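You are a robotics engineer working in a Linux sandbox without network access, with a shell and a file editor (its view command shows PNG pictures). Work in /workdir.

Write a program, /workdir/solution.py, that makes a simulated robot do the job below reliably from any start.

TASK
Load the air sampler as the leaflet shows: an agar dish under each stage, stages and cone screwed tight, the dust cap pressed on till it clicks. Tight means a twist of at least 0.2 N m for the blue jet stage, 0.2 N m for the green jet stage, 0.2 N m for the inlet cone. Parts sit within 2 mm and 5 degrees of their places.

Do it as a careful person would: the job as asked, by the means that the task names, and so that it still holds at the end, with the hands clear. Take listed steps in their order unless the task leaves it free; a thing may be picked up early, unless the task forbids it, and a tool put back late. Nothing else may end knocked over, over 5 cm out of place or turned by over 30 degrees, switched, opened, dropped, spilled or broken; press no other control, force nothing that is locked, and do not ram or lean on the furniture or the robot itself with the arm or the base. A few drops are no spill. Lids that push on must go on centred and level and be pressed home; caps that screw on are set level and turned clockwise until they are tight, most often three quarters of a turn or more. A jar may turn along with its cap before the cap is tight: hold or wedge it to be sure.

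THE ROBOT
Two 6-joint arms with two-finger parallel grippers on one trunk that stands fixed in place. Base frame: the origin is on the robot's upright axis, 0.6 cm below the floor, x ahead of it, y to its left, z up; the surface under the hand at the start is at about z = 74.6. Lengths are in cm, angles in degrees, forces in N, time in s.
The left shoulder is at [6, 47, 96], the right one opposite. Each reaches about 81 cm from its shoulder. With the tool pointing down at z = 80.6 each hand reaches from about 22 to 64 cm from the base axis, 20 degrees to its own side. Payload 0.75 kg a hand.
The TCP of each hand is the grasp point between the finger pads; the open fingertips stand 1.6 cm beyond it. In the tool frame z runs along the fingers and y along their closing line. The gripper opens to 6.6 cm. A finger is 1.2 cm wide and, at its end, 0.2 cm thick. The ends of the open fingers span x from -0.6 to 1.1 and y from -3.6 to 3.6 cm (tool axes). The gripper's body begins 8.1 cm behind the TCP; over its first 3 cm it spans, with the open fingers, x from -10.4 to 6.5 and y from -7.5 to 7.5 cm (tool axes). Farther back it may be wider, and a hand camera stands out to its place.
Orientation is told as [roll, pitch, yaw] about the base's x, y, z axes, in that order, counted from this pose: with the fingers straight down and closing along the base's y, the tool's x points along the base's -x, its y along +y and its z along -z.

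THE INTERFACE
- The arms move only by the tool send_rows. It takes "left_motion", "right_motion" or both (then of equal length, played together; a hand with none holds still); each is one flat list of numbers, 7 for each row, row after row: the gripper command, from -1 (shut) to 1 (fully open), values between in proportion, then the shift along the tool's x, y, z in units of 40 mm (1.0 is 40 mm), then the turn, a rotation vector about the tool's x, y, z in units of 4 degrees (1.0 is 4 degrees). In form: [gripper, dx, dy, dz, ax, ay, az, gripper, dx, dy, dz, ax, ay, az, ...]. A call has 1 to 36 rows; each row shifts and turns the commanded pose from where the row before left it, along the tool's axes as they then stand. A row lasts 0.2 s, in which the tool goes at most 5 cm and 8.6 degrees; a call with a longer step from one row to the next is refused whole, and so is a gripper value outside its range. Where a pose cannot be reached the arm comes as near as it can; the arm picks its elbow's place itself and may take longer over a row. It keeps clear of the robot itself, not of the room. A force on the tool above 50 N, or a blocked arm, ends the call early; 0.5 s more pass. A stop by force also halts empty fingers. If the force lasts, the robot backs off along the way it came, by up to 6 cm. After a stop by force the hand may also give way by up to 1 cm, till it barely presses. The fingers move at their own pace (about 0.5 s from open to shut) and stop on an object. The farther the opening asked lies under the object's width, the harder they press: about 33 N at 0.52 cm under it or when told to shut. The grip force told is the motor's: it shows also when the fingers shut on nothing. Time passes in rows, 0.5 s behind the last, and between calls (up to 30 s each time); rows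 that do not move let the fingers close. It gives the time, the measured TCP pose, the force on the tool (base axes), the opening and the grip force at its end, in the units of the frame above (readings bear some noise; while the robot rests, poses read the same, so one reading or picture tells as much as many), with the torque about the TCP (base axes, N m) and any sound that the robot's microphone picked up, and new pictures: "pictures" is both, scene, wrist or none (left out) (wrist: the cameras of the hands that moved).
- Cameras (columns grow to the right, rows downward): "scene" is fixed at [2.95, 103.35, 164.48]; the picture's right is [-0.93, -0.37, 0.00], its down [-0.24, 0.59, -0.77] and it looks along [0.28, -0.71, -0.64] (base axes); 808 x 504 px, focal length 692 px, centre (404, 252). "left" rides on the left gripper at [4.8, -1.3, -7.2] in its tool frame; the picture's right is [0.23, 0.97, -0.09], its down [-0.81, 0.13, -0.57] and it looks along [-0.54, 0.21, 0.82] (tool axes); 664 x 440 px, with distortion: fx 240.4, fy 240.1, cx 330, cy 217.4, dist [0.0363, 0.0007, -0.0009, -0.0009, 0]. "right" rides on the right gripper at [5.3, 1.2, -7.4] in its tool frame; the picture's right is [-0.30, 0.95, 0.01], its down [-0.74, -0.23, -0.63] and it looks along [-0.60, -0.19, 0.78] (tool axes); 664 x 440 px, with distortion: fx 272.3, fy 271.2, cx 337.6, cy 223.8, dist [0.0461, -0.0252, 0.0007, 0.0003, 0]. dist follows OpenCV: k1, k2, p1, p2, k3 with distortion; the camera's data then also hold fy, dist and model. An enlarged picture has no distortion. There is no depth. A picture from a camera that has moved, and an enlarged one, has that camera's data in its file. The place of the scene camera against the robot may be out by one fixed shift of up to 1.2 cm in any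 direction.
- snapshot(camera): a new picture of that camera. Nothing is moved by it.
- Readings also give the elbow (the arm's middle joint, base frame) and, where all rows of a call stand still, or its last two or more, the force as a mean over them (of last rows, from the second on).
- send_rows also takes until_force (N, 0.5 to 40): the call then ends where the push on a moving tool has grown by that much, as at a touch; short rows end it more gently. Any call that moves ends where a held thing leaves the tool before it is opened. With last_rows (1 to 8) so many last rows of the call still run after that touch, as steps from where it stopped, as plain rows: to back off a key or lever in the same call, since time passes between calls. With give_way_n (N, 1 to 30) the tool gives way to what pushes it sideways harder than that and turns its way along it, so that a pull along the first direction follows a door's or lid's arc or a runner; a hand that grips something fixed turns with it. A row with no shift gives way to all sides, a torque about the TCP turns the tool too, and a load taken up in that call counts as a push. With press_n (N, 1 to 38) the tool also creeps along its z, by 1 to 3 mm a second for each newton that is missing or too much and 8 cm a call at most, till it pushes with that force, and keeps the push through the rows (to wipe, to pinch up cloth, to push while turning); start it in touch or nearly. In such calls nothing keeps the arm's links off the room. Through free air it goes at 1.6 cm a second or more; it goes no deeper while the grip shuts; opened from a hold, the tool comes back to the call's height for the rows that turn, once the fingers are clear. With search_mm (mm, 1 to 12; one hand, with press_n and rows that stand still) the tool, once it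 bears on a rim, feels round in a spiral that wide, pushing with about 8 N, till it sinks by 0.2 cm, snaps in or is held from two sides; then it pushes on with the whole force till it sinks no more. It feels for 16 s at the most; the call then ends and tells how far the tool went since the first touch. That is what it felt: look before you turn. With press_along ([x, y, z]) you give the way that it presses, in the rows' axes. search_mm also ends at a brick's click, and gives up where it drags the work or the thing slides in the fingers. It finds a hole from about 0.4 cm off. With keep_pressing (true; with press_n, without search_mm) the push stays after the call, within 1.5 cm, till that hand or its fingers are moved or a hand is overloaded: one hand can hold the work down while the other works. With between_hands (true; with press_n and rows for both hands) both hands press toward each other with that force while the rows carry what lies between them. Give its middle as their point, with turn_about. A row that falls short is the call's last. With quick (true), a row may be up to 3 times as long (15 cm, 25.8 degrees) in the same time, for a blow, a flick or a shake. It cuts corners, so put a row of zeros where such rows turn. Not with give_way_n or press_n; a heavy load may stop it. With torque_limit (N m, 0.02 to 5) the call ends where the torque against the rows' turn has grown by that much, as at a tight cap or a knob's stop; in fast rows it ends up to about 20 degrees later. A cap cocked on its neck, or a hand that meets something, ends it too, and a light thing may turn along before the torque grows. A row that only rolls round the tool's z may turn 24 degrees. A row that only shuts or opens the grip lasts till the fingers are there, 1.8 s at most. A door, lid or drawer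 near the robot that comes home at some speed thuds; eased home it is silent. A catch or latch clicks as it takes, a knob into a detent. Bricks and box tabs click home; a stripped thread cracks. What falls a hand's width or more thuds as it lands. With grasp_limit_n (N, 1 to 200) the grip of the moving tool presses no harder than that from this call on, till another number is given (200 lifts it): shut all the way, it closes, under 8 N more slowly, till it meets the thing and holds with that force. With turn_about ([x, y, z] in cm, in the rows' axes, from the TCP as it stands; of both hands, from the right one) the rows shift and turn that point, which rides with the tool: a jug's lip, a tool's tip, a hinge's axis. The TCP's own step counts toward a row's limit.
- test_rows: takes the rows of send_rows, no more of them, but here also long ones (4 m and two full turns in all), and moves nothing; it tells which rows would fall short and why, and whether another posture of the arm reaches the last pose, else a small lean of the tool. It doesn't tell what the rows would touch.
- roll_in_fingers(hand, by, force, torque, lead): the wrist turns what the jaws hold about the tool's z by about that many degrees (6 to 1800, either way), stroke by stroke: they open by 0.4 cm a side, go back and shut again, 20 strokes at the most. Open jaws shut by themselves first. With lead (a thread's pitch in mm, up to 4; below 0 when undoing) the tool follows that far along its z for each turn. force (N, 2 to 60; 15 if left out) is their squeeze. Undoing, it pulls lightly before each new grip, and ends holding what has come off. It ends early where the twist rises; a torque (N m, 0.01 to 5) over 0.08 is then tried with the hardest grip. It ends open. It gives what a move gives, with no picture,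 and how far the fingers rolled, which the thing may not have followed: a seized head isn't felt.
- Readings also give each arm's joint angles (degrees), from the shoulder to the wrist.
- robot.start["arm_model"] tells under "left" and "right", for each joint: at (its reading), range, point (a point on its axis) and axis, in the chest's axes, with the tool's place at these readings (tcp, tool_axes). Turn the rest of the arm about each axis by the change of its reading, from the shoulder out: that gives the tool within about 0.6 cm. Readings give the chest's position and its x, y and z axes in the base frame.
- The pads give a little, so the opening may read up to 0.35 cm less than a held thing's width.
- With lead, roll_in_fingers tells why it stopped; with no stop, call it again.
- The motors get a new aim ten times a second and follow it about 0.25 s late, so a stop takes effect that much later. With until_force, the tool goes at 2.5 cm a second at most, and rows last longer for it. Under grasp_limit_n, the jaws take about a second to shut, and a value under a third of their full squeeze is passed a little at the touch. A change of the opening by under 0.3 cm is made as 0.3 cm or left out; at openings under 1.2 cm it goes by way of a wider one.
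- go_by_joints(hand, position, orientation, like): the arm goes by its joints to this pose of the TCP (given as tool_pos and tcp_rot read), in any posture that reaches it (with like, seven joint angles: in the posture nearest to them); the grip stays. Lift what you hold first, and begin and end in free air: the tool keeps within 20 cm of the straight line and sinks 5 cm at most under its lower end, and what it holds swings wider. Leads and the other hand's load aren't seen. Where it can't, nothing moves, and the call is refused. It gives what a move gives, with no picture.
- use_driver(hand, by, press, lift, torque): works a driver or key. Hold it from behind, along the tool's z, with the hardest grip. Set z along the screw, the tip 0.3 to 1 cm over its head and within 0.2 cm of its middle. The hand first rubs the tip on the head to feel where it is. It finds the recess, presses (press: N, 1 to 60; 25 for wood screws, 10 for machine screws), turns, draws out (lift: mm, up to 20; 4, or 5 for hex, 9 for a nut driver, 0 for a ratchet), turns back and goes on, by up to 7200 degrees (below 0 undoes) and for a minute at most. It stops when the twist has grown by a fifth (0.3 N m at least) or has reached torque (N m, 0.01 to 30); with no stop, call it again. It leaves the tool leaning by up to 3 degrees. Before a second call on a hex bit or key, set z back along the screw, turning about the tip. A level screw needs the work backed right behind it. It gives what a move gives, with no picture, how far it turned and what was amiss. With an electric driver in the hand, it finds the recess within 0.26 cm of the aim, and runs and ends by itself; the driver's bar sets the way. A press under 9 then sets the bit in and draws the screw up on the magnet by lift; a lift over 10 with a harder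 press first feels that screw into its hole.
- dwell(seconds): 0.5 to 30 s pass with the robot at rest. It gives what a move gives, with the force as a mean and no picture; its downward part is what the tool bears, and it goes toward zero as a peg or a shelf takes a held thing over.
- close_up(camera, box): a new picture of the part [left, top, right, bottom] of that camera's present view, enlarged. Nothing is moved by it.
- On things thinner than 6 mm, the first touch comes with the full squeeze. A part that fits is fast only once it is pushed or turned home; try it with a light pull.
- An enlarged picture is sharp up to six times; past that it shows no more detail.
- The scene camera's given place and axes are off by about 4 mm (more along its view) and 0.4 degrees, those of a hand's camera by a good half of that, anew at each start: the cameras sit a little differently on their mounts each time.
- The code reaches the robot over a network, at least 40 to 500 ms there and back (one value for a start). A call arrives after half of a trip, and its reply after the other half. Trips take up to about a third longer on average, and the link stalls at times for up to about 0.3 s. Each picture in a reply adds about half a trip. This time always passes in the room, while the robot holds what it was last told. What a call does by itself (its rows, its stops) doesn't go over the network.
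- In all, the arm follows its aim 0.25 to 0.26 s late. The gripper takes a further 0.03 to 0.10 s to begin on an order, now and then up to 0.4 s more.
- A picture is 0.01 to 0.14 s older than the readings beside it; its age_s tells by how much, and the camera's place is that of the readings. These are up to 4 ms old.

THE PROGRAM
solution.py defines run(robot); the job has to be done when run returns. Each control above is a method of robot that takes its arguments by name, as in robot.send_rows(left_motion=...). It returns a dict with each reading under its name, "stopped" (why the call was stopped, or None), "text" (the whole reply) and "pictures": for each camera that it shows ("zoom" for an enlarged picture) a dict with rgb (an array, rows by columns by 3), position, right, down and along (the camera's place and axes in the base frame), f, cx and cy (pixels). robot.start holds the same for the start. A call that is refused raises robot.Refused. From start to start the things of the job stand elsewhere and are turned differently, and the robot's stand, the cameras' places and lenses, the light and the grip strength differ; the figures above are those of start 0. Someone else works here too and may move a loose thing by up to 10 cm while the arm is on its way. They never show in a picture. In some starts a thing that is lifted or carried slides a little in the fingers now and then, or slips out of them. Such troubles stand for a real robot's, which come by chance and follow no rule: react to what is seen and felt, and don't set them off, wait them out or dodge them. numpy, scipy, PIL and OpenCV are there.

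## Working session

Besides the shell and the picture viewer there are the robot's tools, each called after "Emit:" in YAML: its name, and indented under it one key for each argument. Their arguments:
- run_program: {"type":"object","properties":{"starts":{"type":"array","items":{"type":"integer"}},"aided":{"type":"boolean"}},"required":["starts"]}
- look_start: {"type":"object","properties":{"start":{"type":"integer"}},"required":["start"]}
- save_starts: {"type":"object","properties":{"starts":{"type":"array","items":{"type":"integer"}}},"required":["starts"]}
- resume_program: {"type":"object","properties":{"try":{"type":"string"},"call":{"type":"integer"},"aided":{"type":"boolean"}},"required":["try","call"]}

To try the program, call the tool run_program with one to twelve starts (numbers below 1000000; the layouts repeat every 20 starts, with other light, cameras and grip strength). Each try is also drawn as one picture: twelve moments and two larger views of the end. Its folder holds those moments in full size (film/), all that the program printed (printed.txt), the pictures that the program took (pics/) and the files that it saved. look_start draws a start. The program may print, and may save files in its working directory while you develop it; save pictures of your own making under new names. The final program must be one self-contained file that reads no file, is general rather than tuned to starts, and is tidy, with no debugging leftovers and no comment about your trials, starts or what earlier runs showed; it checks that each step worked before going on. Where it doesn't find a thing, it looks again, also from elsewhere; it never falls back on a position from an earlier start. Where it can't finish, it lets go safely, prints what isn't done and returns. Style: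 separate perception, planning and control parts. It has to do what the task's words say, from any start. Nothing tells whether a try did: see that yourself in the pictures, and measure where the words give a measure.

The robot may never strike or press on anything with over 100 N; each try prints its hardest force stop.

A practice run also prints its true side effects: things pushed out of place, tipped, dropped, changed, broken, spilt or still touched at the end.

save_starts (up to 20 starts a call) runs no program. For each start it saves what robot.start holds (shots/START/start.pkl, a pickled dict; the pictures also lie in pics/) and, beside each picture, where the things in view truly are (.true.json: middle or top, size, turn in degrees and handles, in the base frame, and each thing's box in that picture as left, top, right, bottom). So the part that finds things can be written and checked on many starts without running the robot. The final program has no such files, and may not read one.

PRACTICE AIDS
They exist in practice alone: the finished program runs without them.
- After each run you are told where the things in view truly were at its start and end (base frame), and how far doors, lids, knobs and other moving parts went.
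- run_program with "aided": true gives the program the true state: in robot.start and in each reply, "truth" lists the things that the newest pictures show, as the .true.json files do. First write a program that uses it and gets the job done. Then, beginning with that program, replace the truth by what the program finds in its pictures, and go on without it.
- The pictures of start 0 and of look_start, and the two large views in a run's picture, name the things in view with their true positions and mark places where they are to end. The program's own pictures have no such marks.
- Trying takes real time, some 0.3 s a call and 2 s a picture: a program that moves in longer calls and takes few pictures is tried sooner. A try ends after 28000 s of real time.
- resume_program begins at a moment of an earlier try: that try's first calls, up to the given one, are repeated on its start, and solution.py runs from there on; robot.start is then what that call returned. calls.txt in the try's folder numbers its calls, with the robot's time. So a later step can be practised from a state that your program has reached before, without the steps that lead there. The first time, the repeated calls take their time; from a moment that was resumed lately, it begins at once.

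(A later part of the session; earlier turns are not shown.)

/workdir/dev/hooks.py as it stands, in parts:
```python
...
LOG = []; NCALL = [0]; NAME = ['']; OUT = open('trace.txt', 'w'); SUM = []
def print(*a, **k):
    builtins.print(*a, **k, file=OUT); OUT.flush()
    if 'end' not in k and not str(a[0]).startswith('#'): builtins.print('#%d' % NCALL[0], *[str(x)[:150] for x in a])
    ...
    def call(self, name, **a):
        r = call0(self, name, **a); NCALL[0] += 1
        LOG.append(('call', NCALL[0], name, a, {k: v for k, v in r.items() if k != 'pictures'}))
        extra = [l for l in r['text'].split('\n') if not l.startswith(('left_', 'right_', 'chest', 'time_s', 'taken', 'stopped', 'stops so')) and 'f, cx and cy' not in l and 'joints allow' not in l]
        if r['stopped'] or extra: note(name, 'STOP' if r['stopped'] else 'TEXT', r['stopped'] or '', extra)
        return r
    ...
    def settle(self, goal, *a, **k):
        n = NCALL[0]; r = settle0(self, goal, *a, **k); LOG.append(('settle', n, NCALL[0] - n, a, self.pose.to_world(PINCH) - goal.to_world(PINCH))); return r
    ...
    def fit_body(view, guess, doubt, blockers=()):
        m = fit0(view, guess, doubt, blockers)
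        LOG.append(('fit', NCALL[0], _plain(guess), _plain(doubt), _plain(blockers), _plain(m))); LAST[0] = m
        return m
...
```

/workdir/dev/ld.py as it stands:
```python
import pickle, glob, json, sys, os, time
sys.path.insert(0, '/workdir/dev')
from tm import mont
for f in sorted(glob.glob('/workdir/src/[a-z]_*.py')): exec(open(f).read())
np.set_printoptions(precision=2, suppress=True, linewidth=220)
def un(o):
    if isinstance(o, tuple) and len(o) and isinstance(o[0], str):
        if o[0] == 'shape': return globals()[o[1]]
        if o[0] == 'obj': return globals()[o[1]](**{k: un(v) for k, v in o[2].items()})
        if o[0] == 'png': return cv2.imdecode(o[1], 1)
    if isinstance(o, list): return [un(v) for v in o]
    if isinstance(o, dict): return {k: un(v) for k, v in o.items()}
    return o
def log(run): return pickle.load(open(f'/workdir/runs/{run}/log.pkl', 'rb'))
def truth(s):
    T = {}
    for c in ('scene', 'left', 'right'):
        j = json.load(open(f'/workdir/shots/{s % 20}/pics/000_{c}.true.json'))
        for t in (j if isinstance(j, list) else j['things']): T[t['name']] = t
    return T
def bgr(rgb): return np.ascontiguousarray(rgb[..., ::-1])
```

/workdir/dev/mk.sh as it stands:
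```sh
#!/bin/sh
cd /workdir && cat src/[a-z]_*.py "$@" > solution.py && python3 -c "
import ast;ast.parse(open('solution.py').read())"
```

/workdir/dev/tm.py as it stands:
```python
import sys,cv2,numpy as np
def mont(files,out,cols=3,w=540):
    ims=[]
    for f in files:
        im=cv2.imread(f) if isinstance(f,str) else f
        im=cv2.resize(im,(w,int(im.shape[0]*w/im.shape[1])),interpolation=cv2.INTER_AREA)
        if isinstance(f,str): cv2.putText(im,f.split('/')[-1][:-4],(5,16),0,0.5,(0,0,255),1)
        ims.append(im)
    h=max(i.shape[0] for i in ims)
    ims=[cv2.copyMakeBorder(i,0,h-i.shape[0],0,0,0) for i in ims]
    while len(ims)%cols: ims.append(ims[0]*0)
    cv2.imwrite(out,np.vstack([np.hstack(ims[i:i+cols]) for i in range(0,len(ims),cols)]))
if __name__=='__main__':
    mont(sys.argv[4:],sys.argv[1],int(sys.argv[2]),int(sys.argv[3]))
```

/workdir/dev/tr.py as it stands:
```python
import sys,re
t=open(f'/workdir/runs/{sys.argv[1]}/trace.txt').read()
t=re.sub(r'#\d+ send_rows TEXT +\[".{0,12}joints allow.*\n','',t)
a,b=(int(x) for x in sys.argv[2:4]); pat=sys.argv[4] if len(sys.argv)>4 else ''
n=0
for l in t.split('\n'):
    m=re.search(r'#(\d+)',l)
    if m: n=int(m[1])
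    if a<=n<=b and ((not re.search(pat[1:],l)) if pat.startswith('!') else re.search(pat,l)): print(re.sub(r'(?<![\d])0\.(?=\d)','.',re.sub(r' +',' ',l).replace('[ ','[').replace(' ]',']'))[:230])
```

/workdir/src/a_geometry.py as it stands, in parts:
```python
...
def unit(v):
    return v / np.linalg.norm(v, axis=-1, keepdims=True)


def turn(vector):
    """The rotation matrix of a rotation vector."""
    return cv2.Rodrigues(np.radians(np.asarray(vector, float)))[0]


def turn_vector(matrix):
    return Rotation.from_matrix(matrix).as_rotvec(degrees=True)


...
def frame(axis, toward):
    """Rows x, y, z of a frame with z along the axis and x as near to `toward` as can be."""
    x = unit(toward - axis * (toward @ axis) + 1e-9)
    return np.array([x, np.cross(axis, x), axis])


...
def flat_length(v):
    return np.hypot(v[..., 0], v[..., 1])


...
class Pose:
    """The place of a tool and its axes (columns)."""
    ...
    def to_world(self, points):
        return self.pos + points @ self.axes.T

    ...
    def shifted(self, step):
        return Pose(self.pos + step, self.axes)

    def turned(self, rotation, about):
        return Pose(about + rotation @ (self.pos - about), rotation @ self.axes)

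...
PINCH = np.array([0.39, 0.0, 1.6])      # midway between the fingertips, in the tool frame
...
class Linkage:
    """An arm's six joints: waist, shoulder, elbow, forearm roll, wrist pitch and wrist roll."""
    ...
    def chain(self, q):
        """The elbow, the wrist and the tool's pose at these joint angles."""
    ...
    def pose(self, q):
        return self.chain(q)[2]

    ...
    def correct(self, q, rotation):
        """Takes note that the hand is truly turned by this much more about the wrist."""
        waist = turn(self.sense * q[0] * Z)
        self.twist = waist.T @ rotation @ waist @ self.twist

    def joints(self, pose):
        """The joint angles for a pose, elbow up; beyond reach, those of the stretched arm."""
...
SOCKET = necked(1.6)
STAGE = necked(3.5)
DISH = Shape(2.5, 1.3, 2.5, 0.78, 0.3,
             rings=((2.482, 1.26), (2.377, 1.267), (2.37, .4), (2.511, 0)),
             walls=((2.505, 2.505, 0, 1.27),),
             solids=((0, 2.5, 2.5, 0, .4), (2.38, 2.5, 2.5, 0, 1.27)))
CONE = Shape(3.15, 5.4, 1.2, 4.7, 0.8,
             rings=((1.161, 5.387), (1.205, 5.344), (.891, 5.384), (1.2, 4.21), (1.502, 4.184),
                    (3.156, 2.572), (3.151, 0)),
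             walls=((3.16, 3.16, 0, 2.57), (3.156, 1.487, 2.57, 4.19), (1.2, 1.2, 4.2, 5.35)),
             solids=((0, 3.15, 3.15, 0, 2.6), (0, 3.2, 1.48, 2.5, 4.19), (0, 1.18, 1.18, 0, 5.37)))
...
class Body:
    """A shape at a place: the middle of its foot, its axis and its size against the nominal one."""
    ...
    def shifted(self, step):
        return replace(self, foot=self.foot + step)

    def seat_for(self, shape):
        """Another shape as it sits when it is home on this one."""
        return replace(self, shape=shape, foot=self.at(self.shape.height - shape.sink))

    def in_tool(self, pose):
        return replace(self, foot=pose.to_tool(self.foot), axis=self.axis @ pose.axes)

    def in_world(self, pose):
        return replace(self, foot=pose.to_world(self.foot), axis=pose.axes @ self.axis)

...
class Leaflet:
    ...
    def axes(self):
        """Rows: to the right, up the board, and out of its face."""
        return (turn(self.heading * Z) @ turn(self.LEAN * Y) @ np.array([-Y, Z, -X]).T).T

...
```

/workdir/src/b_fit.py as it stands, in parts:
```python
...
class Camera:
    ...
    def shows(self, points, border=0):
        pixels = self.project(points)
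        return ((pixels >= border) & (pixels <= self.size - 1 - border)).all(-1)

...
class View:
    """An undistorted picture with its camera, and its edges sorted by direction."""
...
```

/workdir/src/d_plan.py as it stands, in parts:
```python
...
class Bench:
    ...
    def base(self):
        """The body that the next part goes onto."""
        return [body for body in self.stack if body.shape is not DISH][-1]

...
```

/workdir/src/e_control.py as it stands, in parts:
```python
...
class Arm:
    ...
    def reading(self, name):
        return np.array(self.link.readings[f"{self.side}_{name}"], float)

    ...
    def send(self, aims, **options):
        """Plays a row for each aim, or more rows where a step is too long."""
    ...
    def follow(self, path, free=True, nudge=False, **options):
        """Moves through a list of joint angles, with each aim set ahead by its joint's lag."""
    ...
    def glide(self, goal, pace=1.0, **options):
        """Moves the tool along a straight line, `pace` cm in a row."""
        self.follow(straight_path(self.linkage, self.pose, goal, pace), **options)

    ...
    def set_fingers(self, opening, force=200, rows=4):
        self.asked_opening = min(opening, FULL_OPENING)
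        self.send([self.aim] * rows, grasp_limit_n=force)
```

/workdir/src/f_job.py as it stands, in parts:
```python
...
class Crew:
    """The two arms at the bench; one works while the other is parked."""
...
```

```bash
cd /workdir && cat > dev/calls.py <<'E'
exec(open('/workdir/dev/ld.py').read())
L=log(sys.argv[1]); a,b=int(sys.argv[2]),int(sys.argv[3])
for e in L:
    if e[0]=='call' and a<=e[1]<=b:
        r=e[4]; arg=e[3]
        side='left' if 'left_motion' in arg else 'right'
        if e[2]!='send_rows': print(e[1],e[2]); continue
        print(e[1],'t%.0f'%r['time_s'],side[0],len(arg[side+'_motion'])//7,{k:v for k,v in arg.items() if 'motion' not in k} or '',np.array(r[side+'_tool_pos']),np.array(r[side+'_tcp_rot']).round(),r[side+'_gripper_width'],r[side+'_grasp_force'],np.array(r[side+'_wrist_force']).round(),np.array(r[side+'_ft_torque']),(r['stopped'] or '')[:70], r.get('sound') or '')
E
python3 dev/calls.py 010_start12 475 503; python3 - <<'E'
exec(open('/workdir/dev/ld.py').read())
L=log('010_start12')
print([e for e in L if e[0]=='call' and e[1]==481][0][4]['text'][-900:])
print(set(k for e in L if e[0]=='call' for k in e[4]))
E
```

```text
475 close_up
476 t885 r 4  [ 57.93 -19.13  80.92] [  3. -19.  -4.] 6.6 0.1 [-7. -4.  3.] [-0.17  0.19 -0.06]  
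477 t887 r 8  [ 57.78 -19.2   79.47] [  3. -19.  -4.] 6.6 0.1 [-1. -1.  3.] [-0.15  0.37 -0.1 ]  
478 t889 r 4  [ 57.91 -19.12  79.77] [  3. -19.  -4.] 6.6 0.1 [-7. -5. -2.] [ 0.16 -0.32  0.08]  
479 t890 r 4  [ 57.9  -19.16  79.61] [  3. -19.  -4.] 6.6 0.0 [-5. -2.  4.] [ 0.15 -0.15 -0.01]  
480 t894 r 8 {'grasp_limit_n': 25} [ 57.82 -19.22  79.49] [  2. -19.  -4.] 2.32 23.0 [-1. -1.  4.] [-0.07  0.32 -0.07]  
481 t897 r 8  [ 57.75 -19.07  82.16] [  3. -19.  -4.] 0.0 15.3 [-4. -3.  0.] [ 0.12 -0.15  0.02] stopped in row 8 (right hand): the held thing left the tool; the comma 
482 t899 r 4 {'grasp_limit_n': 200} [ 57.75 -19.07  82.16] [  3. -19.  -4.] 6.58 0.0 [-4. -2.  0.] [ 0.11 -0.13  0.01]  
483 t901 r 7  [ 57.73 -18.8   84.59] [  4. -18.  -4.] 6.58 0.0 [ 0.  0. -7.] [ 0.13 -0.33  0.05]  
484 t907 r 24  [ 34.89 -56.59 103.27] [  4.  -2. -21.] 6.58 0.2 [ 4.  0. -1.] [-0.15 -0.29 -0.05]  
485 t912 l 26  [ 37.2   20.13 100.43] [ -1.  -0. -43.] 6.6 0.1 [-4.  4. -2.] [ 0.14  0.23 -0.04]  
486 close_up
487 t916 l 12  [ 51.99  28.7  100.66] [ -1.  -0. -24.] 6.6 0.1 [-11.   4.  -5.] [-0.09 -0.24 -0.01]  
488 close_up
489 t921 l 19  [ 33.9   57.08 102.72] [-2.  1. 19.] 6.6 0.1 [8. 2. 3.] [0.02 0.18 0.01]  
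490 t927 r 26  [ 37.1  -18.31 101.73] [ 2. -3. 41.] 6.58 0.2 [-7. -8. -5.] [ 0.13 -0.26 -0.02]  
491 close_up
492 close_up
493 t932 r 12  [ 52.47 -27.67 102.26] [ 2. -3. 22.] 6.58 0.0 [-11.  -4.  -5.] [-0.04 -0.07 -0.03]  
494 close_up
495 close_up
496 close_up
497 close_up
498 t938 r 9  [ 53.19 -21.83 102.32] [ 2. -4. 28.] 6.58 0.1 [-16.  -9.  -8.] [ 0.12 -0.33 -0.04]  
499 close_up
500 close_up
501 close_up
502 t944 r 13  [ 57.2  -19.34  85.59] [  4. -19.  -4.] 6.58 0.1 [8. 4. 2.] [-0.12  0.23 -0.06]  
503 close_up
33.79, 57.06, 102.76]
left_tcp_rot: [-2.0, 0.5, 19.0]
left_wrist_force: [3.2, 0.9, 2.9]
left_mean force: [6.36, 2.36, 0.95]
left_ft_torque: [-0.12, 0.28, 0.0]
left_gripper_width: 6.6
left_grasp_force: 0.0
left_joint angles: [-21.3, -11.2, 0.0, 108.6, 2.0, 83.3, -2.5]
left_elbow: [6.0, 46.99, 126.61]
right_tool_pos: [57.75, -19.07, 82.16]
right_tcp_rot: [2.8, -18.6, -3.8]
right_wrist_force: [-4.2, -2.9, 0.1]
right_mean force: [0.84, 0.46, -7.29]
right_ft_torque: [0.12, -0.15, 0.02]
right_gripper_width: 0.0
right_grasp_force: 15.3
right_joint angles: [31.1, 45.0, 0.0, 68.3, -10.6, 50.2, 40.0]
right_elbow: [27.8, -33.9, 113.01]
right joints allow a turn about the tool's z of: [130.0, -210.0]
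chest position: [-0.0, 0.01, 96.0]
chest axes: [[1.0, 0.0, 0.0], [0.0, 1.0, 0.0], [0.0, 0.0, 1.0]]
stopped in row 8 (right hand): the held thing left the tool; the commanded pose is now the measured one
{'3.49 times; it has an f, cx and cy of its own', '2.31 times; it has an f, cx and cy of its own', '2.72 times; it has an f, cx and cy of its own', '4.88 times; it has an f, cx and cy of its own', '2.97 times; it has an f, cx and cy of its own', 'left_wrist_force', '4.86 times; it has an f, cx and cy of its own', 'stopped', '5.21 times; it has an f, cx and cy of its own', '5.48 times; it has an f, cx and cy of its own', '4.68 times; it has an f, cx and cy of its own', '2.10 times; it has an f, cx and cy of its own', '1.00 times; it has an f, cx and cy of its own', '2.07 times; it has an f, cx and cy of its own', '4.60 times; it has an f, cx and cy of its own', '2.67 times; it has an f, cx and cy of its own', 'left_tool_pos', '2.21 times; it has an f, cx and cy of its own', '2.20 times; it has an f, cx and cy of its own', '2.50 times; it has an f, cx and cy of its own', '6.03 times; it has an f, cx and cy of its own', '2.24 times; it has an f, cx and cy of its own', '5.62 times; it has an f, cx and cy of its own', '5.10 times; it has an f, cx and cy of its own', "left joints allow a turn about the tool's z of", '2.39 times; it has an f, cx and cy of its own', '2.16 times; it has an f, cx and cy of its own', '5.40 times; it has an f, cx and cy of its own', '5.07 times; it has an f, cx and cy of its own', '6.87 times; it has an f, cx and cy of its own', '4.10 times; it has an f, cx and cy of its own', '3.01 times; it has an f, cx and cy of its own', '2.48 times; it has an f, cx and cy of its own', '1.96 times; it has an f, cx and cy of its own', '1.95 times; it has an f, cx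 and cy of its own', '2.03 times; it has an f, cx and cy of its own', 'left_mean force', '2.22 times; it has an f, cx and cy of its own', '4.22 times; it has an f, cx and cy of its own', '2.37 times; it has an f, cx and cy of its own', '2.33 times; it has an f, cx and cy of its own', '2.56 times; it has an f, cx and cy of its own', '5.44 times; it has an f, cx and cy of its own', '2.28 times; it has an f, cx and cy of its own', '2.36 times; it has an f, cx and cy of its own', '2.09 times; it has an f, cx and cy of its own', '2.27 times; it has an f, cx and cy of its own', 'right_tcp_rot', '5.04 times; it has an f, cx and cy of its own', '2.29 times; it has an f, cx and cy of its own', '2.62 times; it has an f, cx and cy of its own', '4.91 times; it has an f, cx and cy of its own', '6.85 times; it has an f, cx and cy of its own', '5.85 times; it has an f, cx and cy of its own', 'left_ft_torque', 'text', 'right_grasp_force', "right joints allow a turn about the tool's z of", '2.34 times; it has an f, cx and cy of its own', '2.14 times; it has an f, cx and cy of its own', 'taken', '2.08 times; it has an f, cx and cy of its own', '7.00 times; it has an f, cx and cy of its own', '3.89 times; it has an f, cx and cy of its own', '2.11 times; it has an f, cx and cy of its own', '4.45 times; it has an f, cx and cy of its own', '3.26 times; it has an f, cx and cy of its own', 'left_joint angles', '2.54 times; it has an f, cx and cy of its own', 'chest axes', 'right_elbow', '4.51 times; it has an f, cx and cy of its own', '2.04 times; it has an f, cx and cy of its own', '2.47 times; it has an f, cx and cy of its own', 'chest position', '3.75 times; it has an f, cx and cy of its own', '6.32 times; it has an f, cx and cy of its own', '4.75 times; it has an f, cx and cy of its own', '2.41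 times; it has an f, cx and cy of its own', '6.98 times; it has an f, cx and cy of its own', '4.63 times; it has an f, cx and cy of its own', '5.32 times; it has an f, cx and cy of its own', 'right_gripper_width', '4.17 times; it has an f, cx and cy of its own', '4.40 times; it has an f, cx and cy of its own', '2.68 times; it has an f, cx and cy of its own', 'stopped in row 8 (right hand)', '5.99 times; it has an f, cx and cy of its own', '2.57 times; it has an f, cx and cy of its own', '2.12 times; it has an f, cx and cy of its own', '2.05 times; it has an f, cx and cy of its own', '1.99 times; it has an f, cx and cy of its own', '2.26 times; it has an f, cx and cy of its own', '4.30 times; it has an f, cx and cy of its own', '2.13 times; it has an f, cx and cy of its own', '2.15 times; it has an f, cx and cy of its own', '5.13 times; it has an f, cx and cy of its own', 'time_s', '5.34 times; it has an f, cx and cy of its own', '3.56 times; it has an f, cx and cy of its own', '2.35 times; it has an f, cx and cy of its own', '2.32 times; it has an f, cx and cy of its own', '3.07 times; it has an f, cx and cy of its own', 'right_joint angles', '2.64 times; it has an f, cx and cy of its own', '6.34 times; it has an f, cx and cy of its own', 'left_gripper_width', 'left_grasp_force', 'right_ft_torque', '2.30 times; it has an f, cx and cy of its own', '4.52 times; it has an f, cx and cy of its own', '5.42 times; it has an f, cx and cy of its own', '6.99 times; it has an f, cx and cy of its own', 'truth', 'left_elbow', '5.67 times; it has an f, cx and cy of its own', '2.38 times; it has an f, cx and cy of its own', 'right_tool_pos', 'right_mean force', '1.02 times; it has an f, cx and cy of its own', 'left_tcp_rot', 'right_wrist_force', '5.47 times; it has an f, cx and cy of its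 own'}
```

```bash
cd /workdir && python3 dev/tr.py 010_start12 90 260 '!look' | cut -c1-150 | grep -v 'lower\|above\|seen' | head -32; grep -n "^ *\(627\|719\|20[0-9]\)\b" runs/010_start12/calls.txt | cut -c1-100 | head -14; nproc
```

```text
#90 direct [-.04 -.02 .02]
#96 inspect [-.08 .03 .01] [-.16 .52]
#97 TRUTH [([45.5, -11.9, 80.9], [80.2, 81.5], 2.0, 0)]
#101 MOUNT blue jet stage right 24 -76.23 2.37
#115 width 99.29 [.49 -0. 1.49]
#119 sight [44.95 -12.67 80.53] [45.13 -12.52 80.6] yaw 1.11 [44.91 -12.44 80.57]
#129 direct [.04 .02 -.02]
#135 inspect [.02 .05 .28] [.12 -.12]
#136 TRUTH [([45.5, -12.0, 81.8], [80.0, 83.5], 141.0, 0)]
#136 stroke right 12 100
#145 body [45.03 -12.47 80.01]
 -.01 .02 -.04 -.06 -.06 -.07 .03 -.07 .10 .01#155 turned pinch [44.88 -12.24 82.99] F [-11. -11. 1.] T [.59 -.33 .14] w 5.60 15.3
#158 TRUTH [([45.5, -12.0, 81.7], [79.9, 83.5], 40.0, 0)]
#164 body [45. -12.49 79.99]
 .04 .00 .04 -.02 -.01 -.02 .01 -.06 .03 .07#174 turned pinch [44.93 -12.32 83.04] F [-12. -11. 3.] T [.03 -.05 .08] w 5.56 14.9
#177 TRUTH [([45.5, -12.0, 81.6], [79.9, 83.4], -61.0, 0)]
#184 body [45.02 -12.48 79.92]
 -.04 .02 -.02 -.01 -.00 -.09 .01 -.05 -.03 -.05#194 turned pinch [44.96 -12.29 83.01] F [-10. -10. 2.] T [.55 -.19 .07] w 5.58 15.0
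#197 TRUTH [([45.5, -12.0, 81.6], [79.8, 83.4], -161.0, 0)]
#205 body [45.06 -12.46 79.87]
 -.04 -.05 -.06 -.01 -.05 -.06 -.06 -.06 -.03 -.10#215 turned pinch [44.99 -12.26 82.78] F [-10. -9. 2.] T [.71 -.26 .06] w 5.56 14.4
#218 TRUTH [([45.5, -12.0, 81.5], [79.8, 83.3], 96.0, 0)]
#224 body [45.08 -12.47 79.79]
 .02 -.05 -.08 -.02 -.07 -.11 -.10 -.06 -.02 .06#234 turned pinch [44.97 -12.26 82.81] F [-10. -10. 1.] T [.46 -.18 .17] w 5.58 15.6
#237 TRUTH [([45.5, -12.0, 81.5], [79.7, 83.2], -4.0, 0)]
#243 body [45.04 -12.53 79.75]
 .10 .24 .32 .52#247 tight pinch [45.02 -12.41 82.79] F [10. 8. -2.] T [-.05 .37 .59] w 5.52 15.0
#250 TRUTH [([45.5, -12.0, 81.5], [79.7, 83.2], -23.0, 0)]
#254 MOUNT yellow agar dish left 40 -61.02 5.38
200:200 389.5 s close_up
201:201 391.2 s send_rows
202:202 392.7 s send_rows
203:203 394.6 s send_rows
204:204 396.1 s send_rows
205:205 399.0 s send_rows
206:206 400.7 s send_rows
207:207 402.4 s send_rows
208:208 404.1 s send_rows
209:209 405.8 s send_rows
627:627 1167.2 s snapshot
719:719 1343.6 s snapshot
2
```

```bash
cd /workdir && cat > dev/exp5.py <<'E'

def _setup(robot, run):
    L = pickle.load(open(f'/workdir/runs/{run}/log.pkl', 'rb'))
    now = dict(robot.start); s0 = pickle.load(open('/workdir/shots/12/start.pkl', 'rb'))
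    print('keys', 'arm_model' in now, list(now.get('pictures', {})))
    robot.start = s0; crew = Crew(robot); robot.start = now
    n = min((abs(e[4]['time_s'] - now['time_s']), e[1]) for e in L if e[0] == 'call' and 'time_s' in e[4])[1] if 'time_s' in now else 719
    for e in L:
        if e[0] == 'call' and e[1] <= n:
            crew.link.readings.update(e[4])
            for a in crew.arms:
                if a.side + '_motion' in e[3]:
                    for r in np.reshape(e[3][a.side + '_motion'], (-1, 7)):
                        a.aim = Pose(a.aim.to_world(4 * r[1:4]), a.aim.axes @ turn(4 * r[4:])); a.asked_opening = (r[0] + 1) / 2 * 6.6
                    if e[4]['stopped']: a.aim = a.read_pose
    return crew, n
def tr(a, name):
    T = [t for t in a.link.call('snapshot', camera=a.side)['truth'] if name in t['name']]
    return [(t['foot_top_z'][0], t['yaw']) for t in T]
def run(robot):
  try:
    crew, n = _setup(robot, '010_start12'); a = crew.arms[1]
    if n < 700:
        name, force = ('blue', 16) if n < 300 else ('cone', 200)
        start = a.pose; c = start.to_world(PINCH)
        a.set_fingers(0, force, rows=6)
        for lim in ((.25, .25, .25, .25, .35, .5, .8) if n < 300 else (.2, .2, .2, .2, .25, .3, .4)):
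            path = [a.linkage.joints(start.turned(turn(-d * Z), c).shifted(-0.1 * Z)) for d in np.arange(4, 101, 4)]
            try: a.follow(path, free=False, torque_limit=lim)
            except Mishap: pass
            print('lim', lim, 'turned %.0f' % turn_vector(start.axes @ a.pose.axes.T)[2], 'T %.2f' % (-a.reading("ft_torque") @ a.pose.axes[:, 2]), a.opening, a.reading('grasp_force'), tr(a, name))
            a.set_fingers(6.6); a.glide(a.pose.shifted(1.5 * Z)); print('   open', tr(a, name))
            a.glide(start.shifted(1.2 * Z), 2); a.settle(start.shifted(1 * Z), .1, .2); a.settle(start, .1, .1)
            a.set_fingers(0, 200 if lim > .3 else force, rows=8)
    else:
        print(tr(a, 'cap'))
        p = a.pose; a.set_fingers(0.8, 200, 6)
        top = p.shifted(-(2 - .85) * Z)
        a.settle(top.shifted(0.4 * Z), .1, .15)
        for d in np.arange(0, 2.1, .3):
            a.glide(top.shifted(-d * Z), 0.3, free=False)
            print('d %.1f' % d, a.pose.pos - top.pos, a.reading('wrist_force'), tr(a, 'cap'))
            if a.reading('wrist_force')[2] > 38: break
        a.glide(p, free=False); print(tr(a, 'cap'))
  except Exception: print('CRASH', traceback.format_exc()[-140:]); print('#', traceback.format_exc())
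  finally: pickle.dump(LOG, open('log.pkl', 'wb'))
E
dev/mk.sh dev/hooks.py dev/exp5.py
```

```text
(no output)
```

Emit:
resume_program:
  try: "010_start12"
  call: 205
  aided: true

```text
start 12: the program ran to its end; ended at 558 s after 71 calls; force stops 0; side effects: air stage blue is still touched; picture: runs/011_start12/film.png
truly, at the start (base frame, cm): brown agar dish middle [44.0, 14.2, 73.7], turned 109.0 degrees; yellow agar dish middle [57.4, 1.7, 73.7], turned 63.0 degrees; red agar dish middle [33.5, -1.4, 73.7], turned 146.0 degrees; blue jet stage middle [35.6, -27.0, 74.8], turned 22.0 degrees; green jet stage middle [46.5, -44.0, 74.8], turned 62.0 degrees; inlet cone middle [58.2, -19.4, 75.8], turned -20.0 degrees; orange dust cap middle [53.4, -35.9, 73.8], turned 31.0 degrees
truly, at the end (base frame, cm): brown agar dish middle [45.5, -11.9, 80.9], turned 2.0 degrees; yellow agar dish middle [57.4, 1.7, 73.7], turned 63.0 degrees; red agar dish middle [33.5, -1.4, 73.7], turned 146.0 degrees; blue jet stage middle [45.5, -12.0, 81.5], turned -23.0 degrees; green jet stage middle [46.5, -44.0, 74.8], turned 62.0 degrees; inlet cone middle [58.2, -19.4, 75.8], turned -20.0 degrees; orange dust cap middle [53.4, -35.9, 73.8], turned 31.0 degrees; leaflet middle [80.7, -9.8, 86.8], turned -107.0 degrees
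#0 keys True []
#3 lim 0.25 turned 33 T 0.08 5.56 14.7 [(79.8, 163.0)]
#6    open [(79.8, 163.0)]
#15 lim 0.25 turned 100 T -0.15 5.6 15.1 [(79.7, 61.0)]
#18    open [(79.7, 58.0)]
#26 lim 0.25 turned 100 T -0.10 5.52 13.6 [(79.7, -23.0)]
#29    open [(79.7, -23.0)]
#35 lim 0.25 turned 99 T 0.10 5.56 14.6 [(79.7, -23.0)]
#38    open [(79.7, -23.0)]
#44 lim 0.35 turned 100 T 0.05 5.56 14.4 [(79.7, -23.0)]
#47    open [(79.7, -23.0)]
#55 lim 0.5 turned 100 T 0.06 5.52 31.0 [(79.7, -23.0)]
#58    open [(79.7, -23.0)]
#64 lim 0.8 turned 100 T 0.01 5.52 32.0 [(79.7, -23.0)]
#67    open [(79.7, -23.0)]
```

```bash
cd /workdir && cut -c1-400 runs/011_start12/trace.txt | grep '^#' | head; python3 dev/calls.py 011_start12 1 66 | grep "limit"
```

```text
#2 send_rows STOP stopped in row 10 (right hand): the torque grew by the amount asked; the commanded pose is now the measured one []
1 t401 r 6 {'grasp_limit_n': 16} [ 45.4  -11.7   84.68] [ -1. -14.  91.] 5.56 15.4 [-9. -5. -2.] [ 0.21 -0.42 -0.09]  
2 t405 r 28 {'torque_limit': 0.25} [ 45.3  -11.65  84.65] [ -1. -14.  58.] 5.56 14.7 [-3. -2. -0.] [ 0.03 -0.45  0.  ] stopped in row 10 (right hand): the torque grew by the amount asked; t 
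4 t407 r 4 {'grasp_limit_n': 200} [ 45.34 -11.68  84.65] [ -1. -14.  58.] 6.56 0.0 [-0.  0.  0.] [ 0.03 -0.12  0.02]  
13 t422 r 8 {'grasp_limit_n': 16} [ 45.43 -11.83  84.54] [ -1. -14.  91.] 5.6 15.9 [9. 6. 1.] [-0.26  0.43  0.11]  
14 t430 r 28 {'torque_limit': 0.25} [ 45.05 -11.47  84.47] [ -1. -13.  -9.] 5.6 15.1 [-14. -13.   0.] [ 0.62 -0.03 -0.01]  
16 t431 r 4 {'grasp_limit_n': 200} [ 45.45 -11.58  84.57] [ -1. -14.  -9.] 6.6 0.1 [-3. -4.  2.] [-0.21  0.25 -0.07]  
24 t447 r 8 {'grasp_limit_n': 16} [ 45.42 -11.61  84.63] [ -1. -14.  91.] 5.52 16.3 [-0. -0.  5.] [-0.03  0.2   0.08]  
25 t455 r 28 {'torque_limit': 0.25} [ 44.9  -11.44  84.51] [ -1. -14.  -9.] 5.52 13.6 [-13. -11.   1.] [ 0.39 -0.06 -0.01]  
27 t457 r 4 {'grasp_limit_n': 200} [ 45.25 -11.47  84.65] [ -1. -14.  -9.] 6.6 0.1 [-11. -11.   1.] [ 0.31 -0.16  0.03]  
33 t469 r 8 {'grasp_limit_n': 16} [ 45.44 -11.76  84.71] [ -1. -14.  91.] 5.6 15.1 [ 0. -1.  6.] [-0.14  0.42  0.1 ]  
34 t476 r 28 {'torque_limit': 0.25} [ 45.15 -11.45  84.45] [ -1. -14.  -8.] 5.56 14.6 [-11. -12.   2.] [ 0.35 -0.1   0.19]  
36 t478 r 4 {'grasp_limit_n': 200} [ 45.23 -11.55  84.48] [ -1. -14.  -9.] 6.56 0.1 [-5. -4.  3.] [-0.17  0.23 -0.08]  
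42 t490 r 8 {'grasp_limit_n': 16} [ 45.44 -11.66  84.66] [ -1. -14.  91.] 5.6 15.5 [2. 1. 5.] [-0.26  0.29  0.08]  
43 t497 r 28 {'torque_limit': 0.35} [ 45.12 -11.48  84.47] [ -1. -14.  -9.] 5.56 14.4 [-14. -12.   2.] [ 0.27 -0.11  0.12]  
45 t498 r 4 {'grasp_limit_n': 200} [ 45.27 -11.58  84.51] [ -1. -14.  -9.] 6.6 0.2 [-10. -10.   1.] [ 0.15 -0.01  0.02]  
53 t514 r 8 {'grasp_limit_n': 200} [ 45.44 -11.72  84.7 ] [ -1. -14.  91.] 5.56 33.2 [-12. -10.   1.] [ 0.22 -0.69 -0.18]  
54 t522 r 28 {'torque_limit': 0.5} [ 45.17 -11.49  84.49] [ -1. -14.  -9.] 5.52 31.0 [-14. -11.   0.] [ 0.24 -0.22  0.13]  
56 t524 r 4 {'grasp_limit_n': 200} [ 45.3  -11.6   84.51] [ -1. -14.  -9.] 6.6 0.1 [-8. -7.  2.] [-0.26  0.23 -0.14]  
62 t537 r 8 {'grasp_limit_n': 200} [ 45.44 -11.74  84.58] [ -1. -14.  91.] 5.56 33.0 [5. 3. 6.] [-0.28  0.29  0.09]  
63 t543 r 28 {'torque_limit': 0.8} [ 45.19 -11.5   84.52] [ -1. -14.  -9.] 5.52 32.0 [-12. -11.   1.] [ 0.22 -0.22  0.08]  
65 t545 r 4 {'grasp_limit_n': 200} [ 45.36 -11.51  84.59] [ -1. -14.  -9.] 6.6 0.1 [-10. -11.  -0.] [ 0.34 -0.17  0.06]  
```

```bash
cd /workdir && python3 - <<'E'
s=open('dev/exp5.py').read()
i=s.index("        for lim in"); j=s.index("    else:\n        print(tr(a, 'cap'))")
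s=s[:i]+'''        def regrip(f):
            a.set_fingers(6.6); a.glide(a.pose.shifted(1.5 * Z))
            a.glide(start.shifted(1.2 * Z), 2); a.settle(start.shifted(1 * Z), .1, .2); a.settle(start, .1, .1)
            if f: a.set_fingers(0, f, rows=8)
        def roll(d, rows=1, **k):
            a.send([Pose(a.aim.pos, a.aim.axes @ turn(d * (i + 1) * Z)) for i in range(rows)], **k)
            return -a.reading("ft_torque") @ a.pose.axes[:, 2]
        for _ in range(3):
            path = [a.linkage.joints(start.turned(turn(-d * Z), c).shifted(-0.1 * Z)) for d in np.arange(5, 81, 5)]
            a.follow(path, free=False); print(tr(a, name)); regrip(force)
        start = start.shifted(-0.15 * Z)
        for f in (0, 16, 200):
            regrip(f); print(f, np.array([roll(2) for _ in range(14)]), a.opening)
            print('   dwell', -np.array(a.link.call('dwell', seconds=1)['right_ft_torque']) @ a.pose.axes[:, 2], tr(a, name))
            for lim in (.1, .2, .35):
                regrip(f)
                try: r = roll(3, 10, torque_limit=lim); print('  lim', lim, 'no stop %.2f' % r)
                except Mishap as m: print('  lim', lim, str(m)[:20], -a.reading("ft_torque") @ a.pose.axes[:, 2])
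'''+s[j:]
open('dev/exp6.py','w').write(s)
E
dev/mk.sh dev/hooks.py dev/exp6.py
```

```text
(no output)
```

Emit:
resume_program:
  try: "010_start12"
  call: 205
  aided: true

```text
start 12: the program ran to its end; ended at 659 s after 164 calls; force stops 0; side effects: air stage blue is still touched; picture: runs/012_start12/film.png
truly, at the start (base frame, cm): brown agar dish middle [44.0, 14.2, 73.7], turned 109.0 degrees; yellow agar dish middle [57.4, 1.7, 73.7], turned 63.0 degrees; red agar dish middle [33.5, -1.4, 73.7], turned 146.0 degrees; blue jet stage middle [35.6, -27.0, 74.8], turned 22.0 degrees; green jet stage middle [46.5, -44.0, 74.8], turned 62.0 degrees; inlet cone middle [58.2, -19.4, 75.8], turned -20.0 degrees; orange dust cap middle [53.4, -35.9, 73.8], turned 31.0 degrees
truly, at the end (base frame, cm): yellow agar dish middle [57.4, 1.7, 73.7], turned 63.0 degrees; red agar dish middle [33.5, -1.4, 73.7], turned 146.0 degrees; blue jet stage middle [45.5, -12.0, 81.5], turned -23.0 degrees; green jet stage middle [46.5, -44.0, 74.8], turned 62.0 degrees; inlet cone middle [58.2, -19.4, 75.8], turned -20.0 degrees; orange dust cap middle [53.4, -35.9, 73.8], turned 31.0 degrees; leaflet middle [80.7, -9.8, 86.8], turned -107.0 degrees
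#0 keys True []
#3 [(79.8, 115.0)]
#15 [(79.7, 30.0)]
#25 [(79.7, -23.0)]
#52 0 [ 0.05  0.03  0.05  0.01  0.01  0.01 -0.04  0.03  0.04  0.06  0.02  0.03  0.04  0.02] 6.6
#54    dwell -0.004060509228034977 [(79.7, -23.0)]
#60   lim 0.1 no stop -0.00
#67   lim 0.2 no stop -0.03
#73   lim 0.35 no stop 0.02
#93 16 [0.46 0.49 0.51 0.47 0.46 0.44 0.4  0.41 0.6  0.69 0.61 0.67 0.42 0.53] 5.6
#95    dwell 0.4973052688859822 [(79.7, -23.0)]
#102   lim 0.1 stopped in row 3 (ri -0.2319863825997895
#111   lim 0.2 stopped in row 3 (ri -0.2307689441254722
#118   lim 0.35 stopped in row 7 (ri -0.1772117332323387
#138 200 [0.31 0.83 0.77 0.82 0.77 0.62 0.56 0.69 0.83 1.02 1.09 1.14 1.08 1.02] 5.54
#140    dwell 0.979145175463697 [(79.7, -23.0)]
#148   lim 0.1 stopped in row 3 (ri -0.10236080722412265
#156   lim 0.2 stopped in row 3 (ri -0.14885364730309456
#164   lim 0.35 stopped in row 3 (ri -0.19644268622384303
```

Emit:
resume_program:
  try: "010_start12"
  call: 596
  aided: true

```text
start 12: the program ran to its end; ended at 1536 s after 224 calls; force stops 0; side effects: none; picture: runs/013_start12/film.png
truly, at the start (base frame, cm): brown agar dish middle [44.0, 14.2, 73.7], turned 109.0 degrees; yellow agar dish middle [57.4, 1.7, 73.7], turned 63.0 degrees; red agar dish middle [33.5, -1.4, 73.7], turned 146.0 degrees; blue jet stage middle [35.6, -27.0, 74.8], turned 22.0 degrees; green jet stage middle [46.5, -44.0, 74.8], turned 62.0 degrees; inlet cone middle [58.2, -19.4, 75.8], turned -20.0 degrees; orange dust cap middle [53.4, -35.9, 73.8], turned 31.0 degrees
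truly, at the end (base frame, cm): red agar dish middle [45.5, -11.9, 86.3], turned 168.0 degrees; blue jet stage middle [45.5, -12.0, 81.5], turned -23.0 degrees; green jet stage middle [45.5, -12.0, 84.2], turned 42.0 degrees; inlet cone middle [57.3, -19.5, 75.8], turned -19.0 degrees; orange dust cap middle [53.4, -35.9, 73.8], turned 31.0 degrees; leaflet middle [80.7, -9.8, 86.8], turned -107.0 degrees
#0 keys True []
#3 [(73.0, -19.0)]
#25 [(73.0, -19.0)]
#47 [(73.0, -19.0)]
#100 0 [ 0.03 -0.01  0.02 -0.05 -0.02  0.02 -0.   -0.01 -0.02  0.03 -0.03  0.02 -0.02  0.07] 6.6
#102    dwell 0.0049994210221267436 [(73.0, -19.0)]
#111   lim 0.1 no stop 0.04
#118   lim 0.2 no stop 0.07
#128   lim 0.35 no stop 0.04
#149 16 [ 0.   -0.03  0.    0.08 -0.01  0.09 -0.01  0.01 -0.02  0.06  0.02 -0.03  0.06 -0.01] 0.0
#151    dwell -0.018018677207489175 [(73.0, -19.0)]
#161   lim 0.1 no stop 0.01
#169   lim 0.2 no stop 0.02
#177   lim 0.35 no stop 0.04
#198 200 [ 0.01 -0.03 -0.01  0.01  0.1   0.03  0.01 -0.02 -0.    0.06  0.   -0.03  0.02  0.03] 0.0
#200    dwell 0.010325862234027679 [(73.0, -19.0)]
#208   lim 0.1 no stop 0.03
#216   lim 0.2 no stop 0.02
#224   lim 0.35 no stop 0.03
```

Emit:
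resume_program:
  try: "010_start12"
  call: 719
  aided: true

```text
start 12: the program ran to its end; ended at 1820 s after 77 calls; force stops 0; side effects: none; picture: runs/014_start12/film.png
truly, at the start (base frame, cm): brown agar dish middle [44.0, 14.2, 73.7], turned 109.0 degrees; yellow agar dish middle [57.4, 1.7, 73.7], turned 63.0 degrees; red agar dish middle [33.5, -1.4, 73.7], turned 146.0 degrees; blue jet stage middle [35.6, -27.0, 74.8], turned 22.0 degrees; green jet stage middle [46.5, -44.0, 74.8], turned 62.0 degrees; inlet cone middle [58.2, -19.4, 75.8], turned -20.0 degrees; orange dust cap middle [53.4, -35.9, 73.8], turned 31.0 degrees
truly, at the end (base frame, cm): red agar dish middle [45.5, -11.9, 86.3], turned 168.0 degrees; blue jet stage middle [45.5, -12.0, 81.5], turned -23.0 degrees; green jet stage middle [45.5, -12.0, 84.2], turned 42.0 degrees; inlet cone middle [57.3, -19.5, 75.8], turned -19.0 degrees; orange dust cap middle [53.4, -35.9, 73.8], turned 31.0 degrees; leaflet middle [80.7, -9.8, 86.8], turned -107.0 degrees
#0 keys True ['right']
#1 [(73.0, 31.0)]
#32 d 0.0 [10.52 43.51 -7.69] [ 0.9  1.2 -6.8] [(73.0, 31.0)]
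#38 d 0.3 [10.71 43.68 -7.95] [ 0.6  0.8 -6.8] [(73.0, 31.0)]
#44 d 0.6 [10.8  43.65 -8.22] [ 2.1  1.1 -7.5] [(73.0, 31.0)]
#50 d 0.9 [10.89 43.72 -8.45] [-0.9 -0.5 -6.6] [(73.0, 31.0)]
#56 d 1.2 [11.   43.67 -8.93] [ 0.3  0.1 -6.9] [(73.0, 31.0)]
#62 d 1.5 [11.12 43.81 -9.17] [ 2.2  3.1 -6.1] [(73.0, 31.0)]
#68 d 1.8 [11.42 44.08 -9.23] [-1.8 -0.6 -7. ] [(73.0, 31.0)]
#74 d 2.1 [11.68 44.17 -9.59] [ 1.1  0.7 -6.9] [(73.0, 31.0)]
#77 [(73.0, 31.0)]
```

```bash
cd /workdir && cat > dev/t_k.py <<'E'
exec(open('/workdir/dev/ld.py').read())
for run in ('010_start12','010_start6','010_start16'):
    L=log(run); s0=pickle.load(open('shots/%s/start.pkl'%run.split('start')[1],'rb'))
    R={e[1]:e[4] for e in L if e[0]=='call'}
    for side in ('left','right'):
        lk=Linkage(s0['arm_model'][side],s0['chest position']); D=[];T=[];G=[]
        for e in L:
            if e[0]=='lag' and e[2]==lk.sense:
                r=R[e[1]];q,aim=e[3],e[4]; p=lk.pose(q)
                J=np.array([np.r_[(lk.pose(q+.01*d).pos-p.pos)/100,np.radians(turn_vector(lk.pose(q+.01*d).axes@p.axes.T))]/np.radians(.01) for d in np.eye(6)])
                T.append(-J@np.r_[r[side+'_wrist_force'],r[side+'_ft_torque']]);D.append(aim-q); el,wr,_=lk.chain(q)
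                G.append([1,flat_length(el-lk.shoulder),flat_length(wr-lk.shoulder),flat_length(p.pos-lk.shoulder)])
        D,T,G=map(np.array,(D,T,G))
        if len(D)<20: continue
        out=[]
        for j in range(6):
            A=np.c_[T[:,j],G]; c=np.linalg.lstsq(A,D[:,j],rcond=None)[0]; out.append('%.2f deg/Nm (res %.2f of %.2f)'%(c[0],np.std(A@c-D[:,j]),D[:,j].std()))
        print(run,side,len(D),out)
E
python3 dev/t_k.py; python3 dev/tr.py 010_start6 0 730 'sight|inspect|width|direct' | cut -c1-120 | head -30
```

```text
010_start12 left 50 ['0.03 deg/Nm (res 0.16 of 0.39)', '0.33 deg/Nm (res 0.75 of 0.96)', '0.10 deg/Nm (res 0.43 of 0.62)', '0.07 deg/Nm (res 0.32 of 0.50)', '-0.01 deg/Nm (res 0.29 of 0.40)', '1.72 deg/Nm (res 0.29 of 0.53)']
010_start12 right 225 ['0.04 deg/Nm (res 0.14 of 0.16)', '0.45 deg/Nm (res 0.62 of 1.08)', '0.11 deg/Nm (res 0.30 of 0.38)', '0.00 deg/Nm (res 0.40 of 0.49)', '0.01 deg/Nm (res 0.26 of 0.28)', '1.65 deg/Nm (res 0.30 of 0.38)']
010_start6 left 189 ['0.07 deg/Nm (res 0.12 of 0.15)', '0.36 deg/Nm (res 0.82 of 1.16)', '0.08 deg/Nm (res 0.62 of 0.74)', '0.26 deg/Nm (res 0.29 of 0.34)', '0.03 deg/Nm (res 0.35 of 0.44)', '3.17 deg/Nm (res 0.26 of 0.31)']
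#76 width 105.00 [.41 .01 1.56]
#80 sight [47.68 15.45 81.9] [47.49 15.62 81.87] yaw -1.17 [47.47 15.39 81.88]
#90 direct [.04 -.01 -.08]
#96 inspect [.08 .01 -.03] [.26 -.1]
#115 width 105.00 [.32 .01 1.55]
#119 sight [47.52 15.26 81.88] [47.99 14.68 81.6] yaw 3.38 [48.09 15.44 81.74]
#130 direct [-.01 -.35 .17]
#136 inspect [.02 -.42 .57] [-.99 1.32]
#265 width 105.00 [.51 .01 1.67]
#269 sight [48.01 15.59 84.71] [47.51 15.89 84.67] yaw -2.65 [47.5 15.43 84.69]
#274 direct [-.02 -.12 .05]
#280 inspect [.03 -.17 .1] [.41 .09]
#296 width 105.00 [.18 .01 1.73]
#300 sight [47.41 15.54 84.65] [47.84 15.2 84.61] yaw 2.70 [47.95 15.82 84.63]
#305 direct [.04 -.28 .15]
#311 inspect [.04 -.33 .5] [-.5 .67]
#443 width 106.60 [.32 .01 1.63]
#447 sight [48.09 15.61 87.64] [47.55 15.95 87.6] yaw -2.95 [47.53 15.42 87.62]
#453 direct [-.02 -.02 .04]
#459 inspect [0. -.13 .05] [.5 -.05]
```

```bash
cd /workdir && cat > dev/t_side.py <<'E'
exec(open('/workdir/dev/ld.py').read())
lo=[]
for s in range(20):
    s0=pickle.load(open(f'shots/{s}/start.pkl','rb'))
    class R: start=s0
    for a in Crew(R).arms:
        c=a.mounted_camera
        lo.append([max([x for x in np.arange(-5,12,.1) if c.shows(np.array([x,y,8.]))]) for y in (-7.5,0,7.5)])
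print('max tool x in view at z=8: min',np.min(lo,0),'median',np.median(lo,0))
def stacked(bodies, base):
    rings, walls, solids = [], [], []
    for body in bodies:
        rise = (body.foot - base.foot)[2] / base.scale
        rings += [(r, z + rise) for r, z in body.shape.rings]
        walls += [(*w[:2], w[2] + rise, w[3] + rise) for w in body.shape.walls]
        solids += [(*s[:3], s[3]+rise, s[4]+rise) for s in body.shape.solids]
    return replace(base, shape=replace(base.shape, rings=rings, walls=walls, solids=solids))
import re
for run,sc in (('010_start6',1.078),('010_start12',1.007)):
    L=log(run); s0=pickle.load(open('shots/%s/start.pkl'%run.split('start')[1],'rb'))
    t=open(f'runs/{run}/trace.txt').read()
    S=[int(x) for x in re.findall(r'#(\d+) sight',t)]; I=[int(x) for x in re.findall(r'#(\d+) inspect',t)]
    V={e[1]:e for e in L if e[0]=='view'}; F={e[1]:e for e in L if e[0]=='fit'}; C={e[1]:e for e in L if e[0]=='call'}
    class R: start=s0
    for k,(n,i) in enumerate(zip(S,I)):
        crew=Crew(R); arm=crew.arms[C[n][3]['camera']=='right']
        def get(m,comp):
            arm.link.readings.update(C[m-1][4]); v=View(un(V[m][2]),un(V[m][3])); fing=un(V[m][4]); g,d,bl=un(F[m][2]),un(F[m][3]),un(F[m][4])
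            if comp:
                st=[Body(SOCKET,np.zeros(3),Z,g.scale)]; base=st[0]
                for sh in (DISH,STAGE,DISH,STAGE,DISH,CONE)[:k]:
                    st.append(base.seat_for(sh)); base=base if sh is DISH else st[-1]
                g=replace(g,shape=stacked(st[-4:],base).shape)
            t0=time.time(); mt=fit_body(v,g,d,bl); return arm.joints,mt.body.in_tool(fing.pose),mt.quality,time.time()-t0
        looks=[get(n-2,1),get(n,1)]
        for _ in range(4):
            poses=[arm.linkage.pose(l[0]) for l in looks]; B=[l[1].in_world(p) for l,p in zip(looks,poses)]
            eyes=[p.to_world(arm.mounted_camera.eye) for p in poses]; tv=eyes[1]-eyes[0]; ap=tv+B[0].top-B[1].top
            arm.correct(frame(unit(tv),Z).T@frame(unit(ap),B[0].axis+B[1].axis),[])
        top=(B[0].top+B[1].top)/2
        q,b,qq,_=get(i,0); b=b.in_world(arm.linkage.pose(q))
        print(run,k,'q %.2f %.2f t%.1f'%(looks[0][2],looks[1][2],looks[0][3]),'scale %.3f'%(B[0].scale*np.linalg.norm(tv)/np.linalg.norm(ap)/sc),'axes',np.degrees(B[0].axis[:2]).round(1),np.degrees(B[1].axis[:2]).round(1),'inspect',b.foot-top+b.shape.sink*b.scale*Z,np.degrees(b.axis[:2]).round(1),'twist',turn_vector(arm.linkage.twist).round(1))
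E
python3 dev/t_side.py
```

```text
max tool x in view at z=8: min [2.8 4.5 2.9] median [7.65 6.75 7.15]
010_start6 0 q 0.79 0.74 t0.4 scale 0.990 axes [ 0.  -0.1] [-0.1 -0. ] inspect [ 0.1  -0.01 -0.02] [ 0.2 -0.1] twist [ 0.8 -1.7 -1. ]
010_start6 1 q 0.68 0.73 t0.4 scale 1.000 axes [0.4 0.2] [0.2 0.6] inspect [ 0.08 -0.    0.23] [0.2 0.3] twist [ 0.4 -1.5 -1.7]
010_start6 2 q 0.82 0.80 t0.6 scale 0.988 axes [-0.1 -0. ] [ 0.  -0.1] inspect [ 0.07 -0.05  0.02] [ 0.2 -0.2] twist [ 0.9 -1.7 -1. ]
010_start6 3 q 0.69 0.69 t0.6 scale 0.997 axes [ 0.3 -0.1] [0.1 0.5] inspect [0.05 0.05 0.19] [0.1 0.3] twist [ 0.6 -1.7 -1.5]
010_start6 4 q 0.80 0.84 t0.7 scale 0.986 axes [-0.  -0.1] [-0.2 -0.2] inspect [ 0.04 -0.07  0.03] [ 0.3 -0.3] twist [ 1.1 -1.7 -0.6]
010_start12 0 q 0.73 0.81 t0.3 scale 1.001 axes [0.1 0. ] [-0. -0.] inspect [-0.06  0.04  0.01] [-0.2  0.5] twist [ 0.7 -0.3  0.7]
010_start12 1 q 0.79 0.81 t0.5 scale 1.003 axes [ 0.6 -0.6] [-0.2  0.1] inspect [0.03 0.04 0.22] [ 0.1 -0.1] twist [-1.3  2.2  1. ]
010_start12 2 q 0.81 0.82 t0.5 scale 0.998 axes [0.1 0. ] [-0. -0.] inspect [ 0.07 -0.08  0.03] [ 0.2 -0. ] twist [ 0.7 -0.4  1. ]
010_start12 3 q 0.68 0.73 t0.7 scale 0.995 axes [ 0.3 -0.7] [ 0.5 -0.4] inspect [ 0.07 -0.05  0.32] [ 0.5 -0.4] twist [-0.7  2.2  1.4]
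010_start12 4 q 0.81 0.88 t0.6 scale 0.991 axes [-0.1  0.1] [ 0.1 -0.2] inspect [-0.01  0.06  0.06] [0.5 0.3] twist [-1.3  2.2  0.9]
010_start12 5 q 0.75 0.75 t0.7 scale 0.994 axes [-0.1  0.3] [ 0.1 -0.2] inspect [0.   0.04 0.24] [0.2 0.3] twist [-1.5  2.5  0.5]
010_start12 6 q 0.88 0.92 t0.5 scale 0.996 axes [-0.  -0.1] [ 0.2 -0.1] inspect [-0.04 -0.05  0.14] [ 0.2 -0.1] twist [-1.3  2.1  0.8]
```

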